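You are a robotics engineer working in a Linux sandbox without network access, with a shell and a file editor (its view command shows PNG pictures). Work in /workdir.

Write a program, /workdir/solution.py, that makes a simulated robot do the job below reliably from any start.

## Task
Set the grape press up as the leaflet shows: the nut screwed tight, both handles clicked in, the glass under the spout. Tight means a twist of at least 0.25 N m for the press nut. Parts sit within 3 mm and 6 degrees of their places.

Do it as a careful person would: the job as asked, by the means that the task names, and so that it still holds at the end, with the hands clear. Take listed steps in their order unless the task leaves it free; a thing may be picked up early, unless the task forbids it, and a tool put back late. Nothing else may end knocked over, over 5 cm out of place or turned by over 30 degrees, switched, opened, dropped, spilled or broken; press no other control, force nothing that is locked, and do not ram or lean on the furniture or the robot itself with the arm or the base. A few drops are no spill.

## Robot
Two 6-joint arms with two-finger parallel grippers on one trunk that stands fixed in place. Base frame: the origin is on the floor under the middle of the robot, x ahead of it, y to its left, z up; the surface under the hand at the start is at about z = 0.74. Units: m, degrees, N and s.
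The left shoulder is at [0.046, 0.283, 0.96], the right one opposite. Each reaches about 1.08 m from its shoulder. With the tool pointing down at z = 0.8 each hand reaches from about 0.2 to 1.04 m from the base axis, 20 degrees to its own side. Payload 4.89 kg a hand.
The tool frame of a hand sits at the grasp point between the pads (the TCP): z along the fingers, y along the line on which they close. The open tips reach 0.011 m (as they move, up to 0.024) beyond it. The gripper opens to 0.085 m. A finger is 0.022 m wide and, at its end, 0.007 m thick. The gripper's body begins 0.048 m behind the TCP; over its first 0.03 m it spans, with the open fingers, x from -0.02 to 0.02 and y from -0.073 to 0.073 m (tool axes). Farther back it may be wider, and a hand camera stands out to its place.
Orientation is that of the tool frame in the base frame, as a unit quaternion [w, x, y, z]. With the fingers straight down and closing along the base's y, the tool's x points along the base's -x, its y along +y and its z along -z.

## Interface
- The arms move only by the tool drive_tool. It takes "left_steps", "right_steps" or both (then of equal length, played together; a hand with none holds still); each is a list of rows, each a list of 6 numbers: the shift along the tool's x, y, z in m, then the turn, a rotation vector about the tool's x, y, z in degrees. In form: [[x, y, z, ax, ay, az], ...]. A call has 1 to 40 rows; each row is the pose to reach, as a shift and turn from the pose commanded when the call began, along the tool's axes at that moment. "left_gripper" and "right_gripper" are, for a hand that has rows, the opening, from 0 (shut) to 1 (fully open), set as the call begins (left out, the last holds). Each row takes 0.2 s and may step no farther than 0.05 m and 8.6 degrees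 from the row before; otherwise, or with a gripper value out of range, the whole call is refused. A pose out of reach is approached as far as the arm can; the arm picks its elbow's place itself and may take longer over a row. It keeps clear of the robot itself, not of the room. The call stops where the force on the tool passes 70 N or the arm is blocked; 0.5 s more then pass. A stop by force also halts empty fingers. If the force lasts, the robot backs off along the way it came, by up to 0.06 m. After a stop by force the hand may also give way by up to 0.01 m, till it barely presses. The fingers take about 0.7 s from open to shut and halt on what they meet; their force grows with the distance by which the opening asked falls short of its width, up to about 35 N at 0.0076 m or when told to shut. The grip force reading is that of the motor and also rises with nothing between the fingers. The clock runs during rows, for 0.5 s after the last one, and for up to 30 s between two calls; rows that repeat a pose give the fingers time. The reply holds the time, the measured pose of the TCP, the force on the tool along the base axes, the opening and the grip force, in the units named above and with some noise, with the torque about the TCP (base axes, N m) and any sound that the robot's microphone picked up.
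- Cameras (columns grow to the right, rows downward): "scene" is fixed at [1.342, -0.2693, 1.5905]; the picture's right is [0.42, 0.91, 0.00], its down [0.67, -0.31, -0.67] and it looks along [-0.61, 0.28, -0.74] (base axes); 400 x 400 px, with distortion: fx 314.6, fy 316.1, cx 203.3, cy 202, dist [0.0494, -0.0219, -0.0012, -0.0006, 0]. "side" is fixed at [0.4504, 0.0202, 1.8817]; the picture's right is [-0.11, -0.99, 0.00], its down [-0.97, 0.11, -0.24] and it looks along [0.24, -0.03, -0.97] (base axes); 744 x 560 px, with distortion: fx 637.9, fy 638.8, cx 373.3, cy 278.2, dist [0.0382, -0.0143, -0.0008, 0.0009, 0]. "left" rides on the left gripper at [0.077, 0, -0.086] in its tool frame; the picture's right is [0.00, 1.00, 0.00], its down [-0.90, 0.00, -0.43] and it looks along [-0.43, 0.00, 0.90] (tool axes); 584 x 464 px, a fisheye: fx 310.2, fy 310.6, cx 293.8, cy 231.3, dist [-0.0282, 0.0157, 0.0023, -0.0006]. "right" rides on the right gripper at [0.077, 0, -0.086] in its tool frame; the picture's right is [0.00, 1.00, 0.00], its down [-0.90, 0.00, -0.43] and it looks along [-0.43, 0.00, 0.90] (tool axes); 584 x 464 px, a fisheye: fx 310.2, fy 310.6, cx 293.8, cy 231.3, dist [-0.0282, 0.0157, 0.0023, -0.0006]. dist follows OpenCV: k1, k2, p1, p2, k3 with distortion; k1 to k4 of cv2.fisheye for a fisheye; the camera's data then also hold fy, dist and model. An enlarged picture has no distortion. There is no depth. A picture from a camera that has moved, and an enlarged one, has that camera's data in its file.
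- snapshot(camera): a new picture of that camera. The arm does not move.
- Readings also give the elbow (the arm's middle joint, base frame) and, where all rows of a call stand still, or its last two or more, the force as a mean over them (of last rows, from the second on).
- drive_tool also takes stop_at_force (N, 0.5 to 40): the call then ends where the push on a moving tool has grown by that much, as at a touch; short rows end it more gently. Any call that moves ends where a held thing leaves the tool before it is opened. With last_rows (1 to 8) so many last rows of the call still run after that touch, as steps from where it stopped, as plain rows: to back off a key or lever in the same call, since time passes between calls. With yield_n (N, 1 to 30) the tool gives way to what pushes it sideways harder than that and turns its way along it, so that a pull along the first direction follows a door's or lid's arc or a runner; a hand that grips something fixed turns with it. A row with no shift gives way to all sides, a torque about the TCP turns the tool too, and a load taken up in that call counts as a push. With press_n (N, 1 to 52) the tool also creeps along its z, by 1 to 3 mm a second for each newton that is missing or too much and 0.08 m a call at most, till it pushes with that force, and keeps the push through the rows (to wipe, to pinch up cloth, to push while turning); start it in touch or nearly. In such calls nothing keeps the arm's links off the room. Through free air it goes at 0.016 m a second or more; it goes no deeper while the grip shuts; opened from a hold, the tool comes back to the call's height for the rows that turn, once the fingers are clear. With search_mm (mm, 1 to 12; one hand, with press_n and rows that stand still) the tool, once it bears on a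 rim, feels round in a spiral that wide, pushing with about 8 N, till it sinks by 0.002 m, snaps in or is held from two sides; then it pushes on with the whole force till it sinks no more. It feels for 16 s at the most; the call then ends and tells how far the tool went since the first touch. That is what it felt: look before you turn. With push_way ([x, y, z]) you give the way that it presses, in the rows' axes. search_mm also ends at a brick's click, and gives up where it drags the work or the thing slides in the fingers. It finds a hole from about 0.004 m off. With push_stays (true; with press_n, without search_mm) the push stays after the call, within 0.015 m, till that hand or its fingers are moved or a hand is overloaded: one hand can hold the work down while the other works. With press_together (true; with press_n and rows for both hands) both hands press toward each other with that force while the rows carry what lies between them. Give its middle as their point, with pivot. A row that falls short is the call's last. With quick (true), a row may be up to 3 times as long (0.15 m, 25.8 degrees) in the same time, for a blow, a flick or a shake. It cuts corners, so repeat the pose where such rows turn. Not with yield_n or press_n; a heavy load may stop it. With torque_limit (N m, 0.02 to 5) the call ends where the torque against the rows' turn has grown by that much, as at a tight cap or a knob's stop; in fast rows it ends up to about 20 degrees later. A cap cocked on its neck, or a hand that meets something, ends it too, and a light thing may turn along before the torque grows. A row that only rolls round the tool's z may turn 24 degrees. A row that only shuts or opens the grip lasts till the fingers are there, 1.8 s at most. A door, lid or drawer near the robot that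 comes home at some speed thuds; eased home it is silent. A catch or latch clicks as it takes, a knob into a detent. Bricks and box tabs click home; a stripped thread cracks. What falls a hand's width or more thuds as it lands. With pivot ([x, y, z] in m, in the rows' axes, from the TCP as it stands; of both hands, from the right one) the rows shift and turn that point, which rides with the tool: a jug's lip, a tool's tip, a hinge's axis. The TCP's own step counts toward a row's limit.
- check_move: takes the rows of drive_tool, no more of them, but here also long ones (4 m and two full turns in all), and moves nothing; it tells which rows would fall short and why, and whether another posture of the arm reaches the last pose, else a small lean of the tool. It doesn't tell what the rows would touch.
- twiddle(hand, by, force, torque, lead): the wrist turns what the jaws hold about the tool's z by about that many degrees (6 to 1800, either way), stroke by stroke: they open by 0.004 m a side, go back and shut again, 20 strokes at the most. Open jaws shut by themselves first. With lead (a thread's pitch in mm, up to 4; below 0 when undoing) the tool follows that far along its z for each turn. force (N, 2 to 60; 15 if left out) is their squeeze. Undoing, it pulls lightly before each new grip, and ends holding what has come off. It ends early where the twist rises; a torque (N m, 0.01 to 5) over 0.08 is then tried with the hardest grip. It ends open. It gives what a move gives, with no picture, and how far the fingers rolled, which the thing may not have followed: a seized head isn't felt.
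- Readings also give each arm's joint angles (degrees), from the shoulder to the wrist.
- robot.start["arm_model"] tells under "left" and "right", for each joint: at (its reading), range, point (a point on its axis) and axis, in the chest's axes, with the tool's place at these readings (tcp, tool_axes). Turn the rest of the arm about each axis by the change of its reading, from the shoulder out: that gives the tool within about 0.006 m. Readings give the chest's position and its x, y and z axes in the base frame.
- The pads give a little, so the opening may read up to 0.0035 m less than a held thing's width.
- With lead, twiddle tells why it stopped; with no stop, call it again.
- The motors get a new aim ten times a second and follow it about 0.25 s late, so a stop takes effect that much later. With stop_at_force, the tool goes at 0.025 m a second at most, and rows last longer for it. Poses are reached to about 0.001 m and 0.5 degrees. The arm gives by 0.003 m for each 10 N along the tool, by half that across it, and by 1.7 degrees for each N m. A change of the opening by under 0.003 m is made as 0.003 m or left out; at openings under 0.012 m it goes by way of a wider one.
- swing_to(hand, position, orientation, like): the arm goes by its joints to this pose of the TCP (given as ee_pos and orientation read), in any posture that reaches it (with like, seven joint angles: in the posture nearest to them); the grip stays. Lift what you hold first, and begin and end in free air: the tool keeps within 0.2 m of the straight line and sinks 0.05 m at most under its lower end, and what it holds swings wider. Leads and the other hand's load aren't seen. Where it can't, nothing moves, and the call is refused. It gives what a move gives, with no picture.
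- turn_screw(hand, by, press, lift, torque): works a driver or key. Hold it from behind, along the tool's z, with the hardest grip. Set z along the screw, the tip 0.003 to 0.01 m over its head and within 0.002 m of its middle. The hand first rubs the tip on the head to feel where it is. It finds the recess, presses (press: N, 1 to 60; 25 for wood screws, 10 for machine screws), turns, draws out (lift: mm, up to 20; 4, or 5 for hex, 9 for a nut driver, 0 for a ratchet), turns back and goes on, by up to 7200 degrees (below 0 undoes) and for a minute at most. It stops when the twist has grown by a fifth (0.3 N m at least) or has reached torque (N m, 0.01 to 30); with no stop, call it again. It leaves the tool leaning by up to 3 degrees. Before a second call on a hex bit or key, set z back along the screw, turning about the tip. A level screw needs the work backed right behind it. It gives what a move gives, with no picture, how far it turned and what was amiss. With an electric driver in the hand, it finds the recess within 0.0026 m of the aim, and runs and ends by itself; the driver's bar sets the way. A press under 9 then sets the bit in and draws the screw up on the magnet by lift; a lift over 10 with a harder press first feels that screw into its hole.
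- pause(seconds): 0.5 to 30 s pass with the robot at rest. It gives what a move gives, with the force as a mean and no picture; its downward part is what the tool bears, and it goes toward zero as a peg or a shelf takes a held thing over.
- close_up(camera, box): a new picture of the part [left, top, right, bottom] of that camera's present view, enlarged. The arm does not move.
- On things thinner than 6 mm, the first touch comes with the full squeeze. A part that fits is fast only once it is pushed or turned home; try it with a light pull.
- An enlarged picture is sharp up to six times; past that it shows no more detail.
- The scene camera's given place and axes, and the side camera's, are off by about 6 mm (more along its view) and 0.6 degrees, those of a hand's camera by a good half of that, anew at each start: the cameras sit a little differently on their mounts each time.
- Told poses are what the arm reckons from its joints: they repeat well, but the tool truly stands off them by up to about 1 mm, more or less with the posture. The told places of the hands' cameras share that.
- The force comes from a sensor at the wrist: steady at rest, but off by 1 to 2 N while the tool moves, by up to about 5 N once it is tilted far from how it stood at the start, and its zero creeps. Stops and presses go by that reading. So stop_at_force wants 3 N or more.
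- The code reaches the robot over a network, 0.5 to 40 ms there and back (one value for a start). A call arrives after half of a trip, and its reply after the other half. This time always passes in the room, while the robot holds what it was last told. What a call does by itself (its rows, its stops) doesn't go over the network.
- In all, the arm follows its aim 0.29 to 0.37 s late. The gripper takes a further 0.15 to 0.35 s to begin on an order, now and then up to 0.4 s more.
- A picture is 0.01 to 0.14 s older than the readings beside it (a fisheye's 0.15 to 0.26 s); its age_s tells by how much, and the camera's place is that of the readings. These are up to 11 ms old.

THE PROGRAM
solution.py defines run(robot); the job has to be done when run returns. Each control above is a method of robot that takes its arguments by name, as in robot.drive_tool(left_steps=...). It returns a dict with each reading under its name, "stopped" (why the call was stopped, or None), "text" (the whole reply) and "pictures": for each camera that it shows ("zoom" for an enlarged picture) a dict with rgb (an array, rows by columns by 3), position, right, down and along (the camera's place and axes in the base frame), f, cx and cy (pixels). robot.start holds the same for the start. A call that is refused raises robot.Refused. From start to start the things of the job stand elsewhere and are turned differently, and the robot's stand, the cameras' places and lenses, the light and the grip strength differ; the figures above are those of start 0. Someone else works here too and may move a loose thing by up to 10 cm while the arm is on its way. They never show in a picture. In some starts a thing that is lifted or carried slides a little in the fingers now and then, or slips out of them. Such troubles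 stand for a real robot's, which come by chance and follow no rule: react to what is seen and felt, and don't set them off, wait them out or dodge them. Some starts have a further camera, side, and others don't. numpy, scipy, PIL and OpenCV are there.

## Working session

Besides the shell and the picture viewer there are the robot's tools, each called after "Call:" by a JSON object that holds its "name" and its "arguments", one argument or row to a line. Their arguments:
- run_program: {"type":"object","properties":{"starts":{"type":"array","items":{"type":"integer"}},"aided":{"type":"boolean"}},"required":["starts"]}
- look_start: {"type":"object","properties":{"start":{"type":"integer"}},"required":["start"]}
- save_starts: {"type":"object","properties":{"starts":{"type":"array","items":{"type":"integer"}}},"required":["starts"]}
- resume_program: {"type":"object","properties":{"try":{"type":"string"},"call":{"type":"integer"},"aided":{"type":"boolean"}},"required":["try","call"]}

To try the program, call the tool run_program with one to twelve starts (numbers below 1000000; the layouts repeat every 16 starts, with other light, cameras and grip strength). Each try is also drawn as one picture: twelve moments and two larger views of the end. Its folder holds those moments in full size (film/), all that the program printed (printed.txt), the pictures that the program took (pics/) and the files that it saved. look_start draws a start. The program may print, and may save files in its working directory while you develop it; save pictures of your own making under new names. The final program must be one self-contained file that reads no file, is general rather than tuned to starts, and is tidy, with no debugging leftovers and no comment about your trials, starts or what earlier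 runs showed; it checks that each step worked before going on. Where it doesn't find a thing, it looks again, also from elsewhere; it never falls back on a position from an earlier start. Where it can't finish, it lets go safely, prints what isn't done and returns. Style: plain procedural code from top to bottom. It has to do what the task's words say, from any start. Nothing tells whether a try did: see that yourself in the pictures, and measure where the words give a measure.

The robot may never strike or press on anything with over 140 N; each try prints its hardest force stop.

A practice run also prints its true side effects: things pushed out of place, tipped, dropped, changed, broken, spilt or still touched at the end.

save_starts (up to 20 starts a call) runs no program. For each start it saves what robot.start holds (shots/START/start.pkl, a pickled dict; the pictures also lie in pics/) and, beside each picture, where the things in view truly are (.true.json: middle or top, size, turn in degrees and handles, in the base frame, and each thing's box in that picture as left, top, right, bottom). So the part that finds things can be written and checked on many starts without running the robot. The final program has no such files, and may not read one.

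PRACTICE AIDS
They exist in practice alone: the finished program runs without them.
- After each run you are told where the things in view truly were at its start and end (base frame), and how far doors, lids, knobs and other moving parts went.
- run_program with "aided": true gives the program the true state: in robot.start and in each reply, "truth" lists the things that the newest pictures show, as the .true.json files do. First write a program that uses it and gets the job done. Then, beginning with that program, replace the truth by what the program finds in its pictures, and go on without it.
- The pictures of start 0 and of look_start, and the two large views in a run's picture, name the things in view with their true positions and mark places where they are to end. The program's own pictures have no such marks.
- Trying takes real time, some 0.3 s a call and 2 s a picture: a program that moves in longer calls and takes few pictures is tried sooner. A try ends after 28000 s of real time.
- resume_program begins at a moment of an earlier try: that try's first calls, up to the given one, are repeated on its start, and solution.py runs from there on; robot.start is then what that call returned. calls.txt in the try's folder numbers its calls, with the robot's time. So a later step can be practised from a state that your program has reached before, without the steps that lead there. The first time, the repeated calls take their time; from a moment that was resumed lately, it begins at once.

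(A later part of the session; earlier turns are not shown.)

View /workdir/runs/002_start0/leaf0.png

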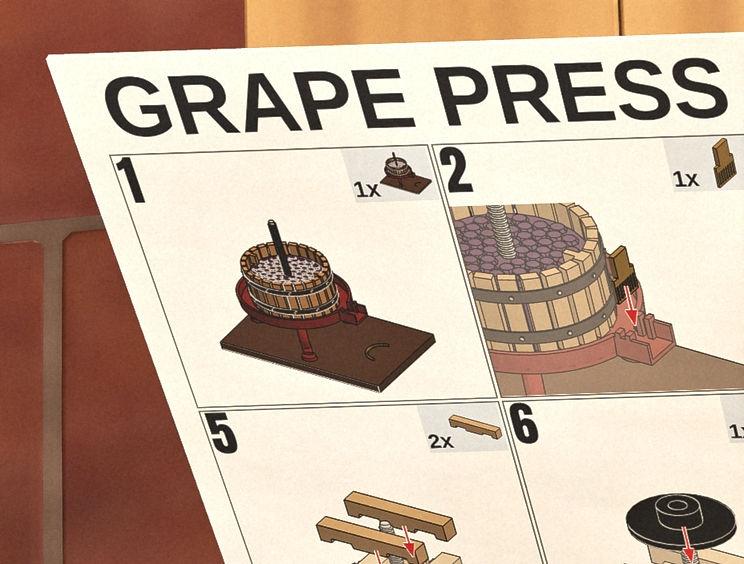

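View /workdir/runs/002_start0/leaf1.png

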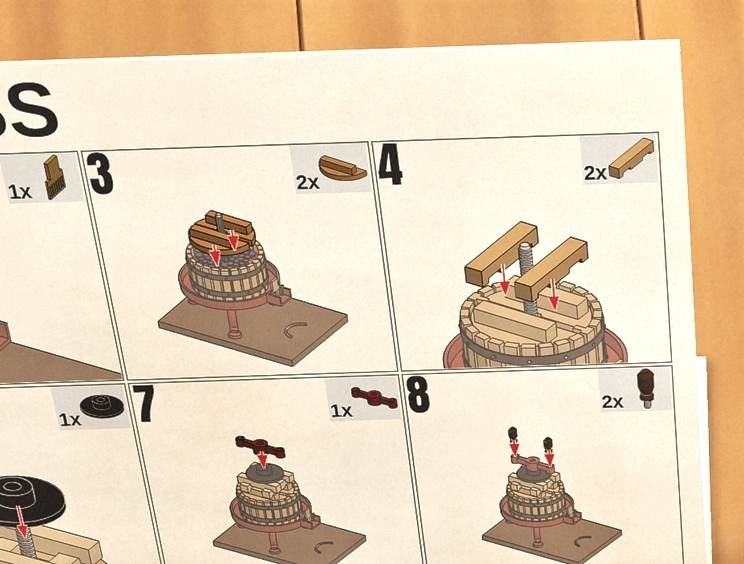

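View /workdir/runs/002_start0/leaf2.png

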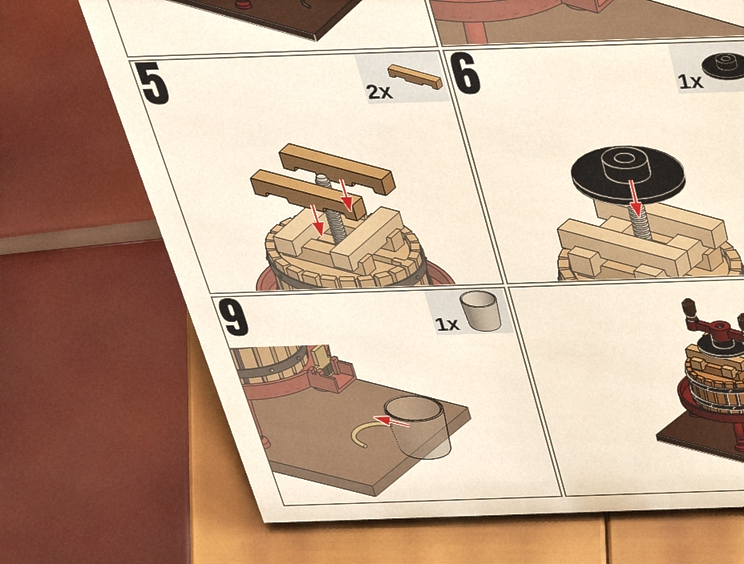

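View /workdir/runs/002_start0/leaf3.png

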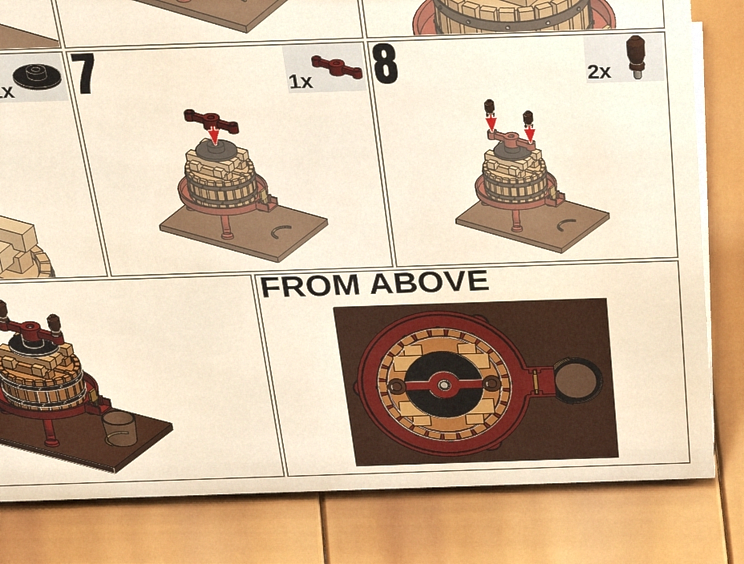

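View /workdir/runs/002_start0/leaf5.png

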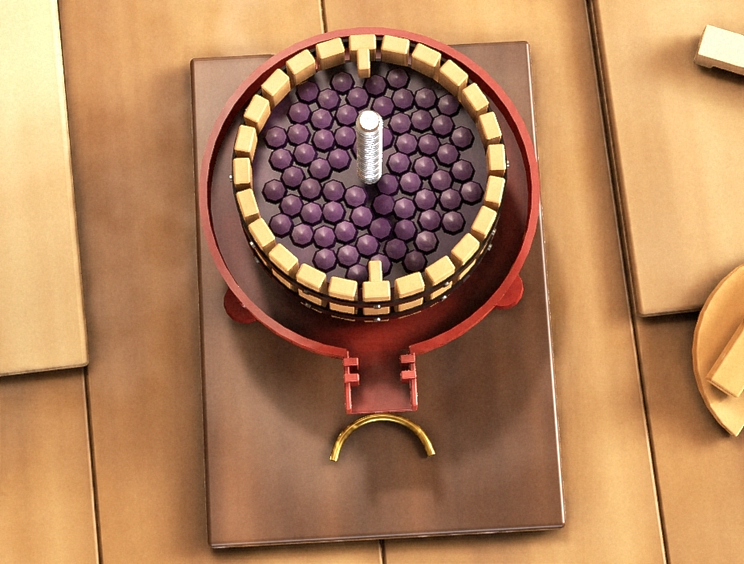

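View /workdir/runs/002_start0/leaf6.png

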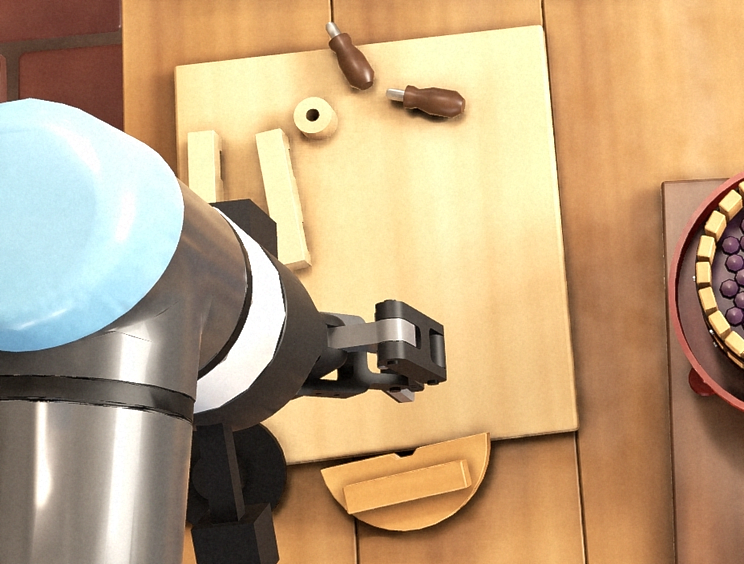

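View /workdir/runs/002_start0/leaf7.png

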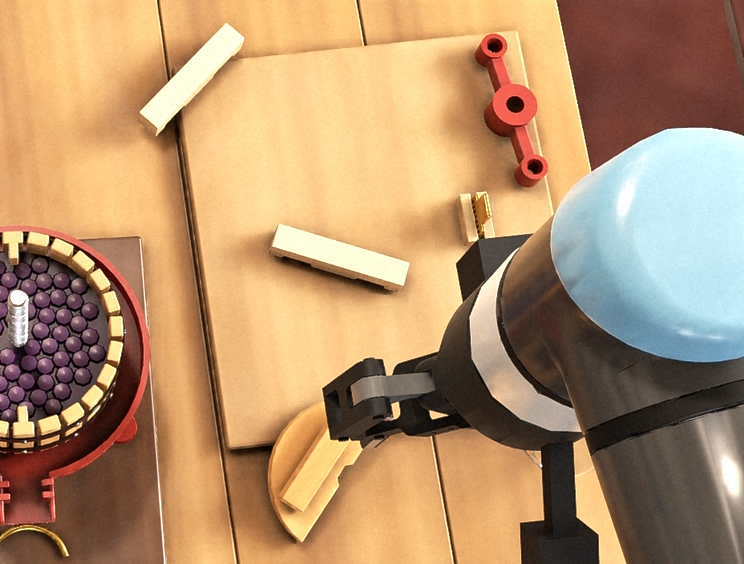

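```bash
cd /workdir; cat > lst.py <<'EOF'
import json,glob,pickle,sys
for s in map(int,sys.argv[1:]):
    d=pickle.load(open(f'shots/{s}/start.pkl','rb'))
    print('== start',s,list(d['pictures'].keys()),d['left_ee_pos'],d['right_ee_pos'],d['chest position'])
    seen={}
    for f in sorted(glob.glob(f'shots/{s}/pics/*.true.json')):
        for t in json.load(open(f))['things']:
            seen[(t['name'],tuple(t['centre']))]=t
    for k in sorted(seen):
        t=seen[k];print('  %-24s'%t['name'],t['centre'],t['size'],'yaw',t['yaw'],'tilt',t['tilt'],t['foot_top_z'], {a:b for a,b in t.items() if a not in('name','centre','size','yaw','tilt','foot_top_z','box')} or '')
EOF
python3 lst.py 0 1 2 3 4 5 6 7
```

```text
== start 0 ['scene', 'right', 'left', 'side'] [0.6131, 0.2289, 1.1131] [0.5823, -0.2161, 1.1032] [0.0, 0.0, 0.9599]
  brass grate              [0.78, -0.352, 0.771] [0.004, 0.028, 0.038] yaw -90.0 tilt 0 [0.752, 0.79] 
  dark press parts board   [0.78, -0.282, 0.752] [0.26, 0.29, 0.024] yaw -90.0 tilt 0 [0.74, 0.764] 
  grape press              [0.666, -0.011, 0.853] [0.27, 0.19, 0.226] yaw 177.0 tilt 0 [0.74, 0.965] 
  half round board         [0.611, 0.258, 0.759] [0.113, 0.052, 0.028] yaw 96.0 tilt 13 [0.737, 0.782] 
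  half round board         [0.622, -0.211, 0.764] [0.113, 0.052, 0.028] yaw -40.0 tilt 10 [0.74, 0.788] 
  notched block            [0.761, -0.249, 0.761] [0.096, 0.018, 0.018] yaw 66.0 tilt 0 [0.752, 0.77] 
  notched block            [0.819, 0.333, 0.761] [0.096, 0.018, 0.018] yaw -172.0 tilt 0 [0.752, 0.77] 
  notched block            [0.823, 0.386, 0.761] [0.096, 0.018, 0.018] yaw 0.0 tilt 0 [0.752, 0.77] 
  notched block            [0.908, -0.163, 0.761] [0.096, 0.018, 0.018] yaw 131.0 tilt 0 [0.752, 0.77] 
  pale press parts board   [0.785, 0.278, 0.754] [0.26, 0.29, 0.028] yaw -89.0 tilt 0 [0.74, 0.768] 
  press handle             [0.88, 0.233, 0.761] [0.019, 0.019, 0.054] yaw 163.0 tilt 90 [0.751, 0.772] 
  press handle             [0.919, 0.285, 0.761] [0.019, 0.019, 0.054] yaw 116.0 tilt 90 [0.751, 0.772] 
  press nut                [0.857, -0.39, 0.764] [0.115, 0.03, 0.024] yaw -173.0 tilt 0 [0.752, 0.776] 
  tasting glass            [0.618, -0.375, 0.773] [0.054, 0.054, 0.052] yaw -168.0 tilt 25 [0.736, 0.81] 
  thrust plate             [0.635, 0.381, 0.761] [0.08, 0.08, 0.02] yaw -88.0 tilt 17 [0.74, 0.783] 
== start 1 ['scene', 'right', 'left', 'side'] [0.6137, 0.2208, 1.0557] [0.6374, -0.2459, 1.0537] [-0.0, 0.0, 0.9602]
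  brass grate              [0.737, -0.401, 0.771] [0.004, 0.028, 0.038] yaw -96.0 tilt 0 [0.752, 0.79] 
  dark press parts board   [0.743, -0.332, 0.752] [0.26, 0.29, 0.024] yaw -96.0 tilt 0 [0.74, 0.764] 
  grape press              [0.657, -0.058, 0.853] [0.27, 0.19, 0.226] yaw -178.0 tilt 0 [0.74, 0.965] 
  half round board         [0.544, -0.263, 0.754] [0.113, 0.052, 0.028] yaw 128.0 tilt 0 [0.74, 0.768] 
  half round board         [0.625, 0.206, 0.766] [0.113, 0.052, 0.028] yaw -103.0 tilt 0 [0.752, 0.78] 
  notched block            [0.681, -0.272, 0.761] [0.096, 0.018, 0.018] yaw -118.0 tilt 0 [0.752, 0.77] 
  notched block            [0.705, 0.177, 0.761] [0.096, 0.018, 0.018] yaw -90.0 tilt 0 [0.752, 0.77] 
  notched block            [0.809, 0.186, 0.761] [0.096, 0.018, 0.018] yaw 38.0 tilt 0 [0.752, 0.77] 
  notched block            [0.854, -0.267, 0.761] [0.096, 0.018, 0.018] yaw -133.0 tilt 0 [0.752, 0.77] 
  pale press parts board   [0.73, 0.232, 0.754] [0.26, 0.29, 0.028] yaw -90.0 tilt 0 [0.74, 0.768] 
  press handle             [0.796, 0.301, 0.761] [0.019, 0.019, 0.054] yaw -136.0 tilt 90 [0.751, 0.772] 
  press handle             [0.883, 0.3, 0.756] [0.019, 0.019, 0.054] yaw -11.0 tilt 110 [0.737, 0.775] 
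  press nut                [0.825, -0.417, 0.764] [0.115, 0.03, 0.024] yaw 2.0 tilt 0 [0.752, 0.776] 
  tasting glass            [0.652, -0.393, 0.778] [0.054, 0.054, 0.052] yaw -96.0 tilt 0 [0.752, 0.804] 
  thrust plate             [0.656, 0.339, 0.762] [0.08, 0.08, 0.02] yaw 142.0 tilt 0 [0.752, 0.772] 
== start 2 ['scene', 'right', 'left', 'side'] [0.5758, 0.2329, 1.0496] [0.6026, -0.2138, 1.0666] [0.0, -0.0001, 0.9601]
  brass grate              [0.662, -0.299, 0.771] [0.004, 0.028, 0.038] yaw -93.0 tilt 0 [0.752, 0.79] 
  dark press parts board   [0.665, -0.229, 0.752] [0.26, 0.29, 0.024] yaw -93.0 tilt 0 [0.74, 0.764] 
  grape press              [0.647, 0.052, 0.853] [0.27, 0.19, 0.226] yaw -1.0 tilt 0 [0.74, 0.965] 
  half round board         [0.497, 0.238, 0.76] [0.113, 0.052, 0.028] yaw 46.0 tilt 10 [0.736, 0.783] 
  half round board         [0.561, -0.135, 0.766] [0.113, 0.052, 0.028] yaw -168.0 tilt 0 [0.752, 0.78] 
  notched block            [0.716, -0.213, 0.761] [0.096, 0.018, 0.018] yaw 91.0 tilt 0 [0.752, 0.77] 
  notched block            [0.795, 0.4, 0.761] [0.096, 0.018, 0.018] yaw 136.0 tilt 0 [0.752, 0.77] 
  notched block            [0.803, -0.204, 0.761] [0.096, 0.018, 0.018] yaw 92.0 tilt 0 [0.752, 0.77] 
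  notched block            [0.81, 0.28, 0.761] [0.096, 0.018, 0.018] yaw 48.0 tilt 0 [0.752, 0.77] 
  pale press parts board   [0.68, 0.332, 0.754] [0.26, 0.29, 0.028] yaw -90.0 tilt 0 [0.74, 0.768] 
  press handle             [0.691, 0.28, 0.761] [0.019, 0.019, 0.054] yaw 165.0 tilt 90 [0.751, 0.772] 
  press handle             [0.745, 0.252, 0.761] [0.019, 0.019, 0.054] yaw -169.0 tilt 90 [0.751, 0.772] 
  press nut                [0.799, -0.327, 0.764] [0.115, 0.03, 0.024] yaw 25.0 tilt 0 [0.752, 0.776] 
  tasting glass            [0.526, -0.31, 0.778] [0.054, 0.054, 0.052] yaw -156.0 tilt 0 [0.752, 0.804] 
  thrust plate             [0.543, 0.393, 0.762] [0.08, 0.08, 0.02] yaw 166.0 tilt 0 [0.752, 0.772] 
== start 3 ['scene', 'right', 'left', 'side'] [0.5903, 0.3968, 1.0627] [0.5488, -0.1172, 1.0519] [0.0, -0.0001, 0.96]
  brass grate              [0.63, -0.252, 0.771] [0.004, 0.028, 0.038] yaw -90.0 tilt 0 [0.752, 0.79] 
  dark press parts board   [0.63, -0.182, 0.752] [0.26, 0.29, 0.024] yaw -90.0 tilt 0 [0.74, 0.764] 
  grape press              [0.63, 0.1, 0.853] [0.27, 0.19, 0.226] yaw -90.0 tilt 0 [0.74, 0.965] 
  half round board         [0.442, -0.081, 0.754] [0.113, 0.052, 0.028] yaw 87.0 tilt 0 [0.74, 0.768] 
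  half round board         [0.491, 0.363, 0.766] [0.113, 0.052, 0.028] yaw -19.0 tilt 0 [0.752, 0.78] 
  notched block            [0.587, -0.093, 0.761] [0.096, 0.018, 0.018] yaw -166.0 tilt 0 [0.752, 0.77] 
  notched block            [0.62, 0.342, 0.761] [0.096, 0.018, 0.018] yaw 73.0 tilt 0 [0.752, 0.77] 
  notched block            [0.726, -0.269, 0.761] [0.096, 0.018, 0.018] yaw 157.0 tilt 0 [0.752, 0.77] 
  notched block            [0.765, 0.329, 0.761] [0.096, 0.018, 0.018] yaw 60.0 tilt 0 [0.752, 0.77] 
  pale press parts board   [0.63, 0.382, 0.754] [0.26, 0.29, 0.028] yaw -90.0 tilt 0 [0.74, 0.768] 
  press handle             [0.687, 0.314, 0.761] [0.019, 0.019, 0.054] yaw 109.0 tilt 90 [0.751, 0.772] 
  press handle             [0.698, 0.391, 0.761] [0.019, 0.019, 0.054] yaw -166.0 tilt 90 [0.751, 0.772] 
  press leaflet            [0.915, 0.295, 0.873] [0.42, 0.193, 0.265] yaw -91.0 tilt 0 [0.74, 1.005] 
  press nut                [0.76, -0.14, 0.764] [0.115, 0.03, 0.024] yaw -115.0 tilt 0 [0.752, 0.776] 
  tasting glass            [0.532, -0.308, 0.778] [0.054, 0.054, 0.052] yaw -72.0 tilt 0 [0.752, 0.804] 
  thrust plate             [0.517, 0.471, 0.762] [0.08, 0.08, 0.02] yaw 115.0 tilt 0 [0.752, 0.772] 
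== start 4 ['scene', 'right', 'left', 'side'] [0.6052, 0.2924, 1.0371] [0.5184, -0.2134, 1.1268] [0.0001, -0.0001, 0.9599]
  brass grate              [0.779, -0.36, 0.771] [0.004, 0.028, 0.038] yaw -89.0 tilt 0 [0.752, 0.79] 
  grape press              [0.78, 0.0, 0.853] [0.27, 0.19, 0.226] yaw -90.0 tilt 0 [0.74, 0.965] 
  half round board         [0.637, 0.224, 0.766] [0.113, 0.052, 0.028] yaw -114.0 tilt 0 [0.752, 0.78] 
  half round board         [0.659, -0.242, 0.766] [0.113, 0.052, 0.028] yaw 30.0 tilt 0 [0.752, 0.78] 
  notched block            [0.753, -0.235, 0.761] [0.096, 0.018, 0.018] yaw -89.0 tilt 0 [0.752, 0.77] 
  notched block            [0.834, -0.208, 0.761] [0.096, 0.018, 0.018] yaw 151.0 tilt 0 [0.752, 0.77] 
  notched block            [0.845, 0.401, 0.761] [0.096, 0.018, 0.018] yaw 47.0 tilt 0 [0.752, 0.77] 
  notched block            [0.852, 0.23, 0.761] [0.096, 0.018, 0.018] yaw 59.0 tilt 0 [0.752, 0.77] 
  pale press parts board   [0.768, 0.295, 0.754] [0.26, 0.29, 0.028] yaw -91.0 tilt 0 [0.74, 0.768] 
  press handle             [0.783, 0.264, 0.761] [0.019, 0.019, 0.054] yaw 172.0 tilt 90 [0.751, 0.772] 
  press handle             [0.798, 0.316, 0.761] [0.019, 0.019, 0.054] yaw 111.0 tilt 90 [0.751, 0.772] 
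  press nut                [0.934, -0.353, 0.762] [0.115, 0.03, 0.024] yaw 141.0 tilt 17 [0.734, 0.789] 
  tasting glass            [0.617, -0.407, 0.773] [0.054, 0.054, 0.052] yaw -28.0 tilt 22 [0.735, 0.811] 
  thrust plate             [0.592, 0.373, 0.757] [0.08, 0.08, 0.02] yaw 98.0 tilt 10 [0.739, 0.774] 
== start 5 ['scene', 'right', 'left', 'side'] [0.6506, 0.2135, 1.0518] [0.6046, -0.2619, 1.1202] [-0.0001, 0.0002, 0.96]
  brass grate              [0.73, -0.402, 0.771] [0.004, 0.028, 0.038] yaw -90.0 tilt 0 [0.752, 0.79] 
  dark press parts board   [0.73, -0.332, 0.752] [0.26, 0.29, 0.024] yaw -90.0 tilt 0 [0.74, 0.764] 
  grape press              [0.764, -0.055, 0.853] [0.27, 0.19, 0.226] yaw -90.0 tilt 0 [0.74, 0.965] 
  half round board         [0.571, -0.224, 0.764] [0.113, 0.052, 0.028] yaw 2.0 tilt 11 [0.739, 0.788] 
  half round board         [0.574, 0.122, 0.762] [0.113, 0.052, 0.028] yaw -77.0 tilt 20 [0.74, 0.784] 
  notched block            [0.737, -0.253, 0.761] [0.096, 0.018, 0.018] yaw -90.0 tilt 0 [0.752, 0.77] 
  notched block            [0.773, -0.337, 0.761] [0.096, 0.018, 0.018] yaw 179.0 tilt 0 [0.752, 0.77] 
  notched block            [0.86, 0.341, 0.761] [0.096, 0.018, 0.018] yaw -89.0 tilt 0 [0.752, 0.77] 
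  notched block            [0.867, 0.18, 0.761] [0.096, 0.018, 0.018] yaw 72.0 tilt 0 [0.752, 0.77] 
  pale press parts board   [0.739, 0.239, 0.754] [0.26, 0.29, 0.028] yaw -93.0 tilt 0 [0.74, 0.768] 
  press handle             [0.671, 0.241, 0.761] [0.019, 0.019, 0.054] yaw -168.0 tilt 90 [0.751, 0.772] 
  press handle             [0.674, 0.127, 0.761] [0.019, 0.019, 0.054] yaw 85.0 tilt 90 [0.751, 0.772] 
  press leaflet            [1.022, 0.123, 0.873] [0.42, 0.193, 0.265] yaw -91.0 tilt 0 [0.74, 1.005] 
  press nut                [0.848, -0.283, 0.764] [0.115, 0.03, 0.024] yaw -7.0 tilt 0 [0.752, 0.776] 
  tasting glass            [0.653, -0.436, 0.778] [0.054, 0.054, 0.052] yaw 101.0 tilt 0 [0.752, 0.804] 
  thrust plate             [0.594, 0.37, 0.76] [0.08, 0.08, 0.02] yaw -134.0 tilt 15 [0.736, 0.784] 
== start 6 ['scene', 'right', 'left', 'side'] [0.588, 0.3804, 1.0895] [0.6577, -0.2303, 1.0573] [-0.0, -0.0001, 0.9601]
  brass grate              [0.737, -0.262, 0.771] [0.004, 0.028, 0.038] yaw -90.0 tilt 0 [0.752, 0.79] 
  dark press parts board   [0.737, -0.192, 0.752] [0.26, 0.29, 0.024] yaw -90.0 tilt 0 [0.74, 0.764] 
  grape press              [0.73, 0.1, 0.853] [0.27, 0.19, 0.226] yaw -90.0 tilt 0 [0.74, 0.965] 
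  half round board         [0.607, -0.129, 0.766] [0.113, 0.052, 0.028] yaw -147.0 tilt 0 [0.752, 0.78] 
  half round board         [0.621, 0.336, 0.766] [0.113, 0.052, 0.028] yaw -91.0 tilt 0 [0.752, 0.78] 
  notched block            [0.707, -0.18, 0.761] [0.096, 0.018, 0.018] yaw 75.0 tilt 0 [0.752, 0.77] 
  notched block            [0.816, 0.47, 0.761] [0.096, 0.018, 0.018] yaw 145.0 tilt 0 [0.752, 0.77] 
  notched block            [0.854, -0.109, 0.761] [0.096, 0.018, 0.018] yaw 131.0 tilt 0 [0.752, 0.77] 
  notched block            [0.885, 0.295, 0.749] [0.096, 0.018, 0.018] yaw -101.0 tilt 90 [0.74, 0.758] 
  pale press parts board   [0.721, 0.392, 0.754] [0.26, 0.29, 0.028] yaw -91.0 tilt 0 [0.74, 0.768] 
  press handle             [0.795, 0.37, 0.761] [0.019, 0.019, 0.054] yaw 89.0 tilt 90 [0.751, 0.772] 
  press handle             [0.822, 0.318, 0.761] [0.019, 0.019, 0.054] yaw 76.0 tilt 90 [0.751, 0.772] 
  press nut                [0.9, -0.243, 0.758] [0.115, 0.03, 0.024] yaw -68.0 tilt 24 [0.733, 0.782] 
  tasting glass            [0.603, -0.26, 0.778] [0.054, 0.054, 0.052] yaw 37.0 tilt 0 [0.752, 0.804] 
  thrust plate             [0.619, 0.469, 0.762] [0.08, 0.08, 0.02] yaw -115.0 tilt 0 [0.752, 0.772] 
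== start 7 ['scene', 'right', 'left', 'side'] [0.5294, 0.1832, 1.0622] [0.6287, -0.3213, 1.1008] [0.0001, -0.0, 0.96]
  brass grate              [0.749, -0.412, 0.771] [0.004, 0.028, 0.038] yaw -87.0 tilt 0 [0.752, 0.79] 
  dark press parts board   [0.745, -0.342, 0.752] [0.26, 0.29, 0.024] yaw -87.0 tilt 0 [0.74, 0.764] 
  grape press              [0.687, -0.034, 0.853] [0.27, 0.19, 0.226] yaw -177.0 tilt 0 [0.74, 0.965] 
  half round board         [0.634, -0.311, 0.766] [0.113, 0.052, 0.028] yaw 123.0 tilt 0 [0.752, 0.78] 
  half round board         [0.638, 0.2, 0.766] [0.113, 0.052, 0.028] yaw -149.0 tilt 0 [0.752, 0.78] 
  notched block            [0.749, 0.215, 0.761] [0.096, 0.018, 0.018] yaw 84.0 tilt 0 [0.752, 0.77] 
  notched block            [0.864, 0.097, 0.76] [0.096, 0.018, 0.018] yaw -86.0 tilt 13 [0.74, 0.78] 
  notched block            [0.879, -0.244, 0.761] [0.096, 0.018, 0.018] yaw 96.0 tilt 0 [0.752, 0.77] 
  notched block            [0.885, -0.454, 0.761] [0.096, 0.018, 0.018] yaw -117.0 tilt 0 [0.752, 0.77] 
  pale press parts board   [0.78, 0.232, 0.754] [0.26, 0.29, 0.028] yaw -90.0 tilt 0 [0.74, 0.768] 
  press handle             [0.885, 0.234, 0.761] [0.019, 0.019, 0.054] yaw 77.0 tilt 90 [0.751, 0.772] 
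  press handle             [0.909, 0.168, 0.761] [0.019, 0.019, 0.054] yaw 155.0 tilt 90 [0.751, 0.772] 
  press nut                [0.758, -0.243, 0.764] [0.115, 0.03, 0.024] yaw -94.0 tilt 0 [0.752, 0.776] 
  tasting glass            [0.638, -0.459, 0.778] [0.054, 0.054, 0.052] yaw -22.0 tilt 0 [0.752, 0.804] 
  thrust plate             [0.631, 0.337, 0.761] [0.08, 0.08, 0.02] yaw 141.0 tilt 17 [0.735, 0.787] 
```

```bash
cd /workdir; python3 lst.py 8 9 10 11 12 13 14 15
```

```text
== start 8 ['scene', 'right', 'left', 'side'] [0.5225, 0.2029, 1.1258] [0.5173, -0.2157, 1.0732] [0.0002, 0.0001, 0.9601]
  brass grate              [0.73, -0.296, 0.771] [0.004, 0.028, 0.038] yaw -85.0 tilt 0 [0.752, 0.79] 
  dark press parts board   [0.725, -0.226, 0.752] [0.26, 0.29, 0.024] yaw -85.0 tilt 0 [0.74, 0.764] 
  grape press              [0.671, 0.059, 0.853] [0.27, 0.19, 0.226] yaw -9.0 tilt 0 [0.74, 0.965] 
  half round board         [0.579, -0.144, 0.766] [0.113, 0.052, 0.028] yaw -91.0 tilt 0 [0.752, 0.78] 
  half round board         [0.623, 0.266, 0.766] [0.113, 0.052, 0.028] yaw -179.0 tilt 0 [0.752, 0.78] 
  notched block            [0.695, -0.174, 0.761] [0.096, 0.018, 0.018] yaw -85.0 tilt 0 [0.752, 0.77] 
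  notched block            [0.754, -0.154, 0.761] [0.096, 0.018, 0.018] yaw -112.0 tilt 0 [0.752, 0.77] 
  notched block            [0.76, 0.277, 0.761] [0.096, 0.018, 0.018] yaw -90.0 tilt 0 [0.752, 0.77] 
  notched block            [0.842, 0.227, 0.761] [0.096, 0.018, 0.018] yaw 178.0 tilt 0 [0.752, 0.77] 
  press handle             [0.72, 0.265, 0.761] [0.019, 0.019, 0.054] yaw 142.0 tilt 90 [0.751, 0.772] 
  press handle             [0.82, 0.431, 0.761] [0.019, 0.019, 0.054] yaw -146.0 tilt 90 [0.751, 0.772] 
  press nut                [0.888, -0.236, 0.758] [0.115, 0.03, 0.024] yaw -116.0 tilt 27 [0.733, 0.783] 
  tasting glass            [0.553, -0.304, 0.766] [0.054, 0.054, 0.052] yaw -153.0 tilt 0 [0.74, 0.792] 
  thrust plate             [0.659, 0.393, 0.762] [0.08, 0.08, 0.02] yaw -111.0 tilt 0 [0.752, 0.772] 
== start 9 ['scene', 'right', 'left', 'side'] [0.6218, 0.2512, 1.0705] [0.6467, -0.3642, 1.1211] [0.0002, -0.0, 0.9599]
  brass grate              [0.679, -0.408, 0.771] [0.004, 0.028, 0.038] yaw -88.0 tilt 0 [0.752, 0.79] 
  dark press parts board   [0.677, -0.338, 0.752] [0.26, 0.29, 0.024] yaw -88.0 tilt 0 [0.74, 0.764] 
  grape press              [0.68, -0.05, 0.853] [0.27, 0.19, 0.226] yaw -90.0 tilt 0 [0.74, 0.965] 
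  half round board         [0.511, -0.31, 0.763] [0.113, 0.052, 0.028] yaw -174.0 tilt 9 [0.74, 0.786] 
  half round board         [0.559, 0.188, 0.766] [0.113, 0.052, 0.028] yaw -91.0 tilt 0 [0.752, 0.78] 
  notched block            [0.634, 0.19, 0.761] [0.096, 0.018, 0.018] yaw -91.0 tilt 0 [0.752, 0.77] 
  notched block            [0.651, -0.314, 0.761] [0.096, 0.018, 0.018] yaw 121.0 tilt 0 [0.752, 0.77] 
  notched block            [0.731, -0.25, 0.761] [0.096, 0.018, 0.018] yaw -100.0 tilt 0 [0.752, 0.77] 
  notched block            [0.777, 0.316, 0.761] [0.096, 0.018, 0.018] yaw -172.0 tilt 0 [0.752, 0.77] 
  pale press parts board   [0.66, 0.244, 0.754] [0.26, 0.29, 0.028] yaw -91.0 tilt 0 [0.74, 0.768] 
  press handle             [0.681, 0.248, 0.761] [0.019, 0.019, 0.054] yaw -173.0 tilt 90 [0.751, 0.772] 
  press handle             [0.727, 0.159, 0.761] [0.019, 0.019, 0.054] yaw 122.0 tilt 90 [0.751, 0.772] 
  press leaflet            [0.958, 0.083, 0.873] [0.42, 0.193, 0.265] yaw -90.0 tilt 0 [0.74, 1.005] 
  press nut                [0.811, -0.426, 0.764] [0.115, 0.03, 0.024] yaw -176.0 tilt 0 [0.752, 0.776] 
  tasting glass            [0.51, -0.453, 0.766] [0.054, 0.054, 0.052] yaw 52.0 tilt 0 [0.74, 0.792] 
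  thrust plate             [0.538, 0.341, 0.762] [0.08, 0.08, 0.02] yaw 82.0 tilt 0 [0.752, 0.772] 
== start 10 ['scene', 'right', 'left', 'side'] [0.5593, 0.225, 1.1395] [0.495, -0.2629, 1.0961] [0.0001, 0.0001, 0.9599]
  brass grate              [0.745, -0.406, 0.771] [0.004, 0.028, 0.038] yaw -90.0 tilt 0 [0.752, 0.79] 
  dark press parts board   [0.746, -0.336, 0.752] [0.26, 0.29, 0.024] yaw -90.0 tilt 0 [0.74, 0.764] 
  grape press              [0.692, -0.07, 0.853] [0.27, 0.19, 0.226] yaw -176.0 tilt 0 [0.74, 0.965] 
  half round board         [0.563, 0.148, 0.763] [0.113, 0.052, 0.028] yaw 4.0 tilt 10 [0.739, 0.787] 
  half round board         [0.614, -0.3, 0.766] [0.113, 0.052, 0.028] yaw -3.0 tilt 0 [0.752, 0.78] 
  notched block            [0.746, -0.258, 0.761] [0.096, 0.018, 0.018] yaw -73.0 tilt 0 [0.752, 0.77] 
  notched block            [0.752, 0.226, 0.761] [0.096, 0.018, 0.018] yaw 95.0 tilt 0 [0.752, 0.77] 
  notched block            [0.762, 0.343, 0.761] [0.096, 0.018, 0.018] yaw 173.0 tilt 0 [0.752, 0.77] 
  notched block            [0.843, -0.264, 0.761] [0.096, 0.018, 0.018] yaw 163.0 tilt 0 [0.752, 0.77] 
  pale press parts board   [0.726, 0.233, 0.754] [0.26, 0.29, 0.028] yaw -90.0 tilt 0 [0.74, 0.768] 
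  press handle             [0.796, 0.178, 0.761] [0.019, 0.019, 0.054] yaw 116.0 tilt 90 [0.751, 0.772] 
  press handle             [0.907, 0.236, 0.749] [0.019, 0.019, 0.054] yaw 28.0 tilt 90 [0.737, 0.762] 
  press nut                [0.879, -0.408, 0.764] [0.115, 0.03, 0.024] yaw -10.0 tilt 0 [0.752, 0.776] 
  tasting glass            [0.603, -0.412, 0.778] [0.054, 0.054, 0.052] yaw 179.0 tilt 0 [0.752, 0.804] 
  thrust plate             [0.586, 0.31, 0.762] [0.08, 0.08, 0.02] yaw -163.0 tilt 0 [0.752, 0.772] 
== start 11 ['scene', 'right', 'left', 'side'] [0.5606, 0.2557, 1.1178] [0.5472, -0.1222, 1.0463] [-0.0, -0.0001, 0.9601]
  brass grate              [0.62, -0.301, 0.771] [0.004, 0.028, 0.038] yaw -94.0 tilt 0 [0.752, 0.79] 
  dark press parts board   [0.624, -0.231, 0.752] [0.26, 0.29, 0.024] yaw -94.0 tilt 0 [0.74, 0.764] 
  grape press              [0.582, 0.043, 0.853] [0.27, 0.19, 0.226] yaw -2.0 tilt 0 [0.74, 0.965] 
  half round board         [0.435, -0.226, 0.754] [0.113, 0.052, 0.028] yaw -149.0 tilt 0 [0.74, 0.768] 
  half round board         [0.478, 0.305, 0.766] [0.113, 0.052, 0.028] yaw 10.0 tilt 0 [0.752, 0.78] 
  notched block            [0.64, 0.458, 0.761] [0.096, 0.018, 0.018] yaw -50.0 tilt 0 [0.752, 0.77] 
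  notched block            [0.653, -0.18, 0.761] [0.096, 0.018, 0.018] yaw -9.0 tilt 0 [0.752, 0.77] 
  notched block            [0.683, 0.239, 0.761] [0.096, 0.018, 0.018] yaw 155.0 tilt 0 [0.752, 0.77] 
  notched block            [0.782, -0.182, 0.759] [0.096, 0.018, 0.018] yaw 15.0 tilt 12 [0.74, 0.778] 
  pale press parts board   [0.609, 0.352, 0.754] [0.26, 0.29, 0.028] yaw -91.0 tilt 0 [0.74, 0.768] 
  press handle             [0.604, 0.364, 0.761] [0.019, 0.019, 0.054] yaw 124.0 tilt 90 [0.751, 0.772] 
  press handle             [0.765, 0.449, 0.756] [0.019, 0.019, 0.054] yaw 60.0 tilt 109 [0.734, 0.777] 
  press nut                [0.747, -0.317, 0.764] [0.115, 0.03, 0.024] yaw 85.0 tilt 0 [0.752, 0.776] 
  tasting glass            [0.502, -0.348, 0.778] [0.054, 0.054, 0.052] yaw 110.0 tilt 0 [0.752, 0.804] 
  thrust plate             [0.5, 0.471, 0.762] [0.08, 0.08, 0.02] yaw 125.0 tilt 0 [0.752, 0.772] 
== start 12 ['scene', 'right', 'left', 'side'] [0.5428, 0.1384, 1.0789] [0.5544, -0.3938, 1.0341] [-0.0, -0.0, 0.9599]
  brass grate              [0.711, -0.44, 0.771] [0.004, 0.028, 0.038] yaw -88.0 tilt 0 [0.752, 0.79] 
  dark press parts board   [0.708, -0.37, 0.752] [0.26, 0.29, 0.024] yaw -88.0 tilt 0 [0.74, 0.764] 
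  grape press              [0.738, -0.121, 0.853] [0.27, 0.19, 0.226] yaw 0.0 tilt 0 [0.74, 0.965] 
  half round board         [0.522, -0.38, 0.76] [0.113, 0.052, 0.028] yaw 175.0 tilt 9 [0.737, 0.783] 
  half round board         [0.556, 0.106, 0.762] [0.113, 0.052, 0.028] yaw -172.0 tilt 8 [0.74, 0.784] 
  notched block            [0.681, 0.123, 0.761] [0.096, 0.018, 0.018] yaw 35.0 tilt 0 [0.752, 0.77] 
  notched block            [0.73, -0.349, 0.761] [0.096, 0.018, 0.018] yaw 44.0 tilt 0 [0.752, 0.77] 
  notched block            [0.77, 0.167, 0.761] [0.096, 0.018, 0.018] yaw 98.0 tilt 0 [0.752, 0.77] 
  notched block            [0.83, -0.332, 0.761] [0.096, 0.018, 0.018] yaw 39.0 tilt 0 [0.752, 0.77] 
  pale press parts board   [0.73, 0.174, 0.754] [0.26, 0.29, 0.028] yaw -91.0 tilt 0 [0.74, 0.768] 
  press handle             [0.795, 0.302, 0.761] [0.019, 0.019, 0.054] yaw -179.0 tilt 90 [0.751, 0.772] 
  press handle             [0.852, 0.116, 0.761] [0.019, 0.019, 0.054] yaw 162.0 tilt 90 [0.751, 0.772] 
  press nut                [0.752, -0.512, 0.758] [0.115, 0.03, 0.024] yaw -176.0 tilt 32 [0.74, 0.776] 
  tasting glass            [0.626, -0.474, 0.778] [0.054, 0.054, 0.052] yaw -132.0 tilt 0 [0.752, 0.804] 
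  thrust plate             [0.659, 0.273, 0.762] [0.08, 0.08, 0.02] yaw -28.0 tilt 0 [0.752, 0.772] 
== start 13 ['scene', 'right', 'left', 'side'] [0.6099, 0.3584, 1.0708] [0.6051, -0.1518, 1.1061] [-0.0, 0.0, 0.9601]
  brass grate              [0.63, -0.252, 0.771] [0.004, 0.028, 0.038] yaw -90.0 tilt 0 [0.752, 0.79] 
  dark press parts board   [0.63, -0.182, 0.752] [0.26, 0.29, 0.024] yaw -90.0 tilt 0 [0.74, 0.764] 
  grape press              [0.63, 0.1, 0.853] [0.27, 0.19, 0.226] yaw -90.0 tilt 0 [0.74, 0.965] 
  half round board         [0.447, 0.265, 0.76] [0.113, 0.052, 0.028] yaw 103.0 tilt 14 [0.736, 0.783] 
  half round board         [0.492, -0.092, 0.766] [0.113, 0.052, 0.028] yaw 89.0 tilt 0 [0.752, 0.78] 
  notched block            [0.668, 0.343, 0.761] [0.096, 0.018, 0.018] yaw -18.0 tilt 0 [0.752, 0.77] 
  notched block            [0.708, -0.138, 0.761] [0.096, 0.018, 0.018] yaw 158.0 tilt 0 [0.752, 0.77] 
  notched block            [0.77, -0.047, 0.76] [0.096, 0.018, 0.018] yaw -121.0 tilt 14 [0.74, 0.78] 
  notched block            [0.792, 0.302, 0.749] [0.096, 0.018, 0.018] yaw 97.0 tilt 90 [0.74, 0.758] 
  pale press parts board   [0.613, 0.394, 0.754] [0.26, 0.29, 0.028] yaw -88.0 tilt 0 [0.74, 0.768] 
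  press handle             [0.578, 0.43, 0.761] [0.019, 0.019, 0.054] yaw -178.0 tilt 90 [0.752, 0.771] 
  press handle             [0.646, 0.438, 0.761] [0.019, 0.019, 0.054] yaw 161.0 tilt 90 [0.752, 0.771] 
  press leaflet            [0.928, 0.303, 0.873] [0.42, 0.193, 0.265] yaw -93.0 tilt 0 [0.74, 1.005] 
  press nut                [0.75, -0.237, 0.764] [0.115, 0.03, 0.024] yaw -177.0 tilt 0 [0.752, 0.776] 
  tasting glass            [0.458, -0.246, 0.766] [0.054, 0.054, 0.052] yaw -109.0 tilt 0 [0.74, 0.792] 
  thrust plate             [0.446, 0.494, 0.758] [0.08, 0.08, 0.02] yaw 6.0 tilt 12 [0.739, 0.777] 
== start 14 ['scene', 'right', 'left', 'side'] [0.6241, 0.2045, 1.114] [0.6247, -0.2597, 1.0395] [-0.0, -0.0001, 0.96]
  brass grate              [0.662, -0.414, 0.771] [0.004, 0.028, 0.038] yaw -92.0 tilt 0 [0.752, 0.79] 
  dark press parts board   [0.665, -0.344, 0.752] [0.26, 0.29, 0.024] yaw -92.0 tilt 0 [0.74, 0.764] 
  grape press              [0.68, -0.05, 0.853] [0.27, 0.19, 0.226] yaw -90.0 tilt 0 [0.74, 0.965] 
  half round board         [0.489, 0.165, 0.754] [0.113, 0.052, 0.028] yaw -100.0 tilt 0 [0.74, 0.768] 
  half round board         [0.503, -0.233, 0.761] [0.113, 0.052, 0.028] yaw 112.0 tilt 15 [0.735, 0.787] 
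  notched block            [0.635, -0.308, 0.761] [0.096, 0.018, 0.018] yaw 94.0 tilt 0 [0.752, 0.77] 
  notched block            [0.685, 0.218, 0.761] [0.096, 0.018, 0.018] yaw 3.0 tilt 0 [0.752, 0.77] 
  notched block            [0.757, 0.334, 0.761] [0.096, 0.018, 0.018] yaw -85.0 tilt 0 [0.752, 0.77] 
  notched block            [0.803, -0.275, 0.761] [0.096, 0.018, 0.018] yaw -150.0 tilt 0 [0.752, 0.77] 
  pale press parts board   [0.68, 0.232, 0.754] [0.26, 0.29, 0.028] yaw -90.0 tilt 0 [0.74, 0.768] 
  press handle             [0.68, 0.262, 0.761] [0.019, 0.019, 0.054] yaw -135.0 tilt 90 [0.751, 0.772] 
  press handle             [0.804, 0.334, 0.761] [0.019, 0.019, 0.054] yaw -163.0 tilt 90 [0.751, 0.772] 
  press nut                [0.769, -0.458, 0.764] [0.115, 0.03, 0.024] yaw -45.0 tilt 0 [0.752, 0.776] 
  tasting glass            [0.544, -0.417, 0.778] [0.054, 0.054, 0.052] yaw -124.0 tilt 0 [0.752, 0.804] 
  thrust plate             [0.529, 0.293, 0.761] [0.08, 0.08, 0.02] yaw -146.0 tilt 16 [0.736, 0.786] 
== start 15 ['scene', 'right', 'left', 'side'] [0.6332, 0.2899, 1.0822] [0.635, -0.2445, 1.047] [0.0003, 0.0, 0.96]
  brass grate              [0.63, -0.402, 0.771] [0.004, 0.028, 0.038] yaw -90.0 tilt 0 [0.752, 0.79] 
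  dark press parts board   [0.63, -0.332, 0.752] [0.26, 0.29, 0.024] yaw -90.0 tilt 0 [0.74, 0.764] 
  grape press              [0.63, -0.05, 0.853] [0.27, 0.19, 0.226] yaw -90.0 tilt 0 [0.74, 0.965] 
  half round board         [0.488, -0.313, 0.766] [0.113, 0.052, 0.028] yaw -38.0 tilt 0 [0.752, 0.78] 
  half round board         [0.49, 0.189, 0.766] [0.113, 0.052, 0.028] yaw 133.0 tilt 0 [0.752, 0.78] 
  notched block            [0.613, 0.205, 0.761] [0.096, 0.018, 0.018] yaw 160.0 tilt 0 [0.752, 0.77] 
  notched block            [0.682, -0.247, 0.761] [0.096, 0.018, 0.018] yaw 163.0 tilt 0 [0.752, 0.77] 
  notched block            [0.718, 0.212, 0.761] [0.096, 0.018, 0.018] yaw 84.0 tilt 0 [0.752, 0.77] 
  notched block            [0.777, -0.44, 0.761] [0.096, 0.018, 0.018] yaw -11.0 tilt 14 [0.74, 0.781] 
  pale press parts board   [0.614, 0.237, 0.754] [0.26, 0.29, 0.028] yaw -89.0 tilt 0 [0.74, 0.768] 
  press handle             [0.59, 0.288, 0.761] [0.019, 0.019, 0.054] yaw -156.0 tilt 90 [0.751, 0.772] 
  press handle             [0.692, 0.304, 0.761] [0.019, 0.019, 0.054] yaw 103.0 tilt 90 [0.751, 0.772] 
  press leaflet            [0.924, 0.09, 0.873] [0.42, 0.193, 0.265] yaw -88.0 tilt 0 [0.74, 1.005] 
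  press nut                [0.743, -0.351, 0.764] [0.115, 0.03, 0.024] yaw -17.0 tilt 0 [0.752, 0.776] 
  tasting glass            [0.552, -0.442, 0.778] [0.054, 0.054, 0.052] yaw -78.0 tilt 0 [0.752, 0.804] 
  thrust plate             [0.519, 0.345, 0.762] [0.08, 0.08, 0.02] yaw -5.0 tilt 0 [0.752, 0.772] 
```

```bash
cd /workdir; cat > mont.py <<'EOF'
import sys,cv2,numpy as np
def mont(files,out,cols=2,scale=1.0):
    ims=[cv2.imread(f) if isinstance(f,str) else f for f in files]
    ims=[cv2.resize(i,None,fx=scale,fy=scale,interpolation=cv2.INTER_AREA if scale<1 else cv2.INTER_CUBIC) for i in ims]
    h=max(i.shape[0] for i in ims);w=max(i.shape[1] for i in ims)
    rows=(len(ims)+cols-1)//cols
    M=np.zeros((rows*h,cols*w,3),np.uint8)
    for k,i in enumerate(ims):
        M[k//cols*h:k//cols*h+i.shape[0],k%cols*w:k%cols*w+i.shape[1]]=i
    cv2.imwrite(out,M)
if __name__=='__main__':
    mont(sys.argv[4:],sys.argv[1],int(sys.argv[2]),float(sys.argv[3]))
EOF
mkdir -p v; python3 mont.py v/a.png 3 0.85 shots/{1,2,3,4,5,6}/pics/000_side.png; python3 mont.py v/b.png 3 0.85 shots/{7,8,11,12,13,15}/pics/000_side.png; python3 mont.py v/c.png 4 1 shots/{1,2,3,4,5,6,8,12}/pics/000_scene.png
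```

```text
(no output)
```

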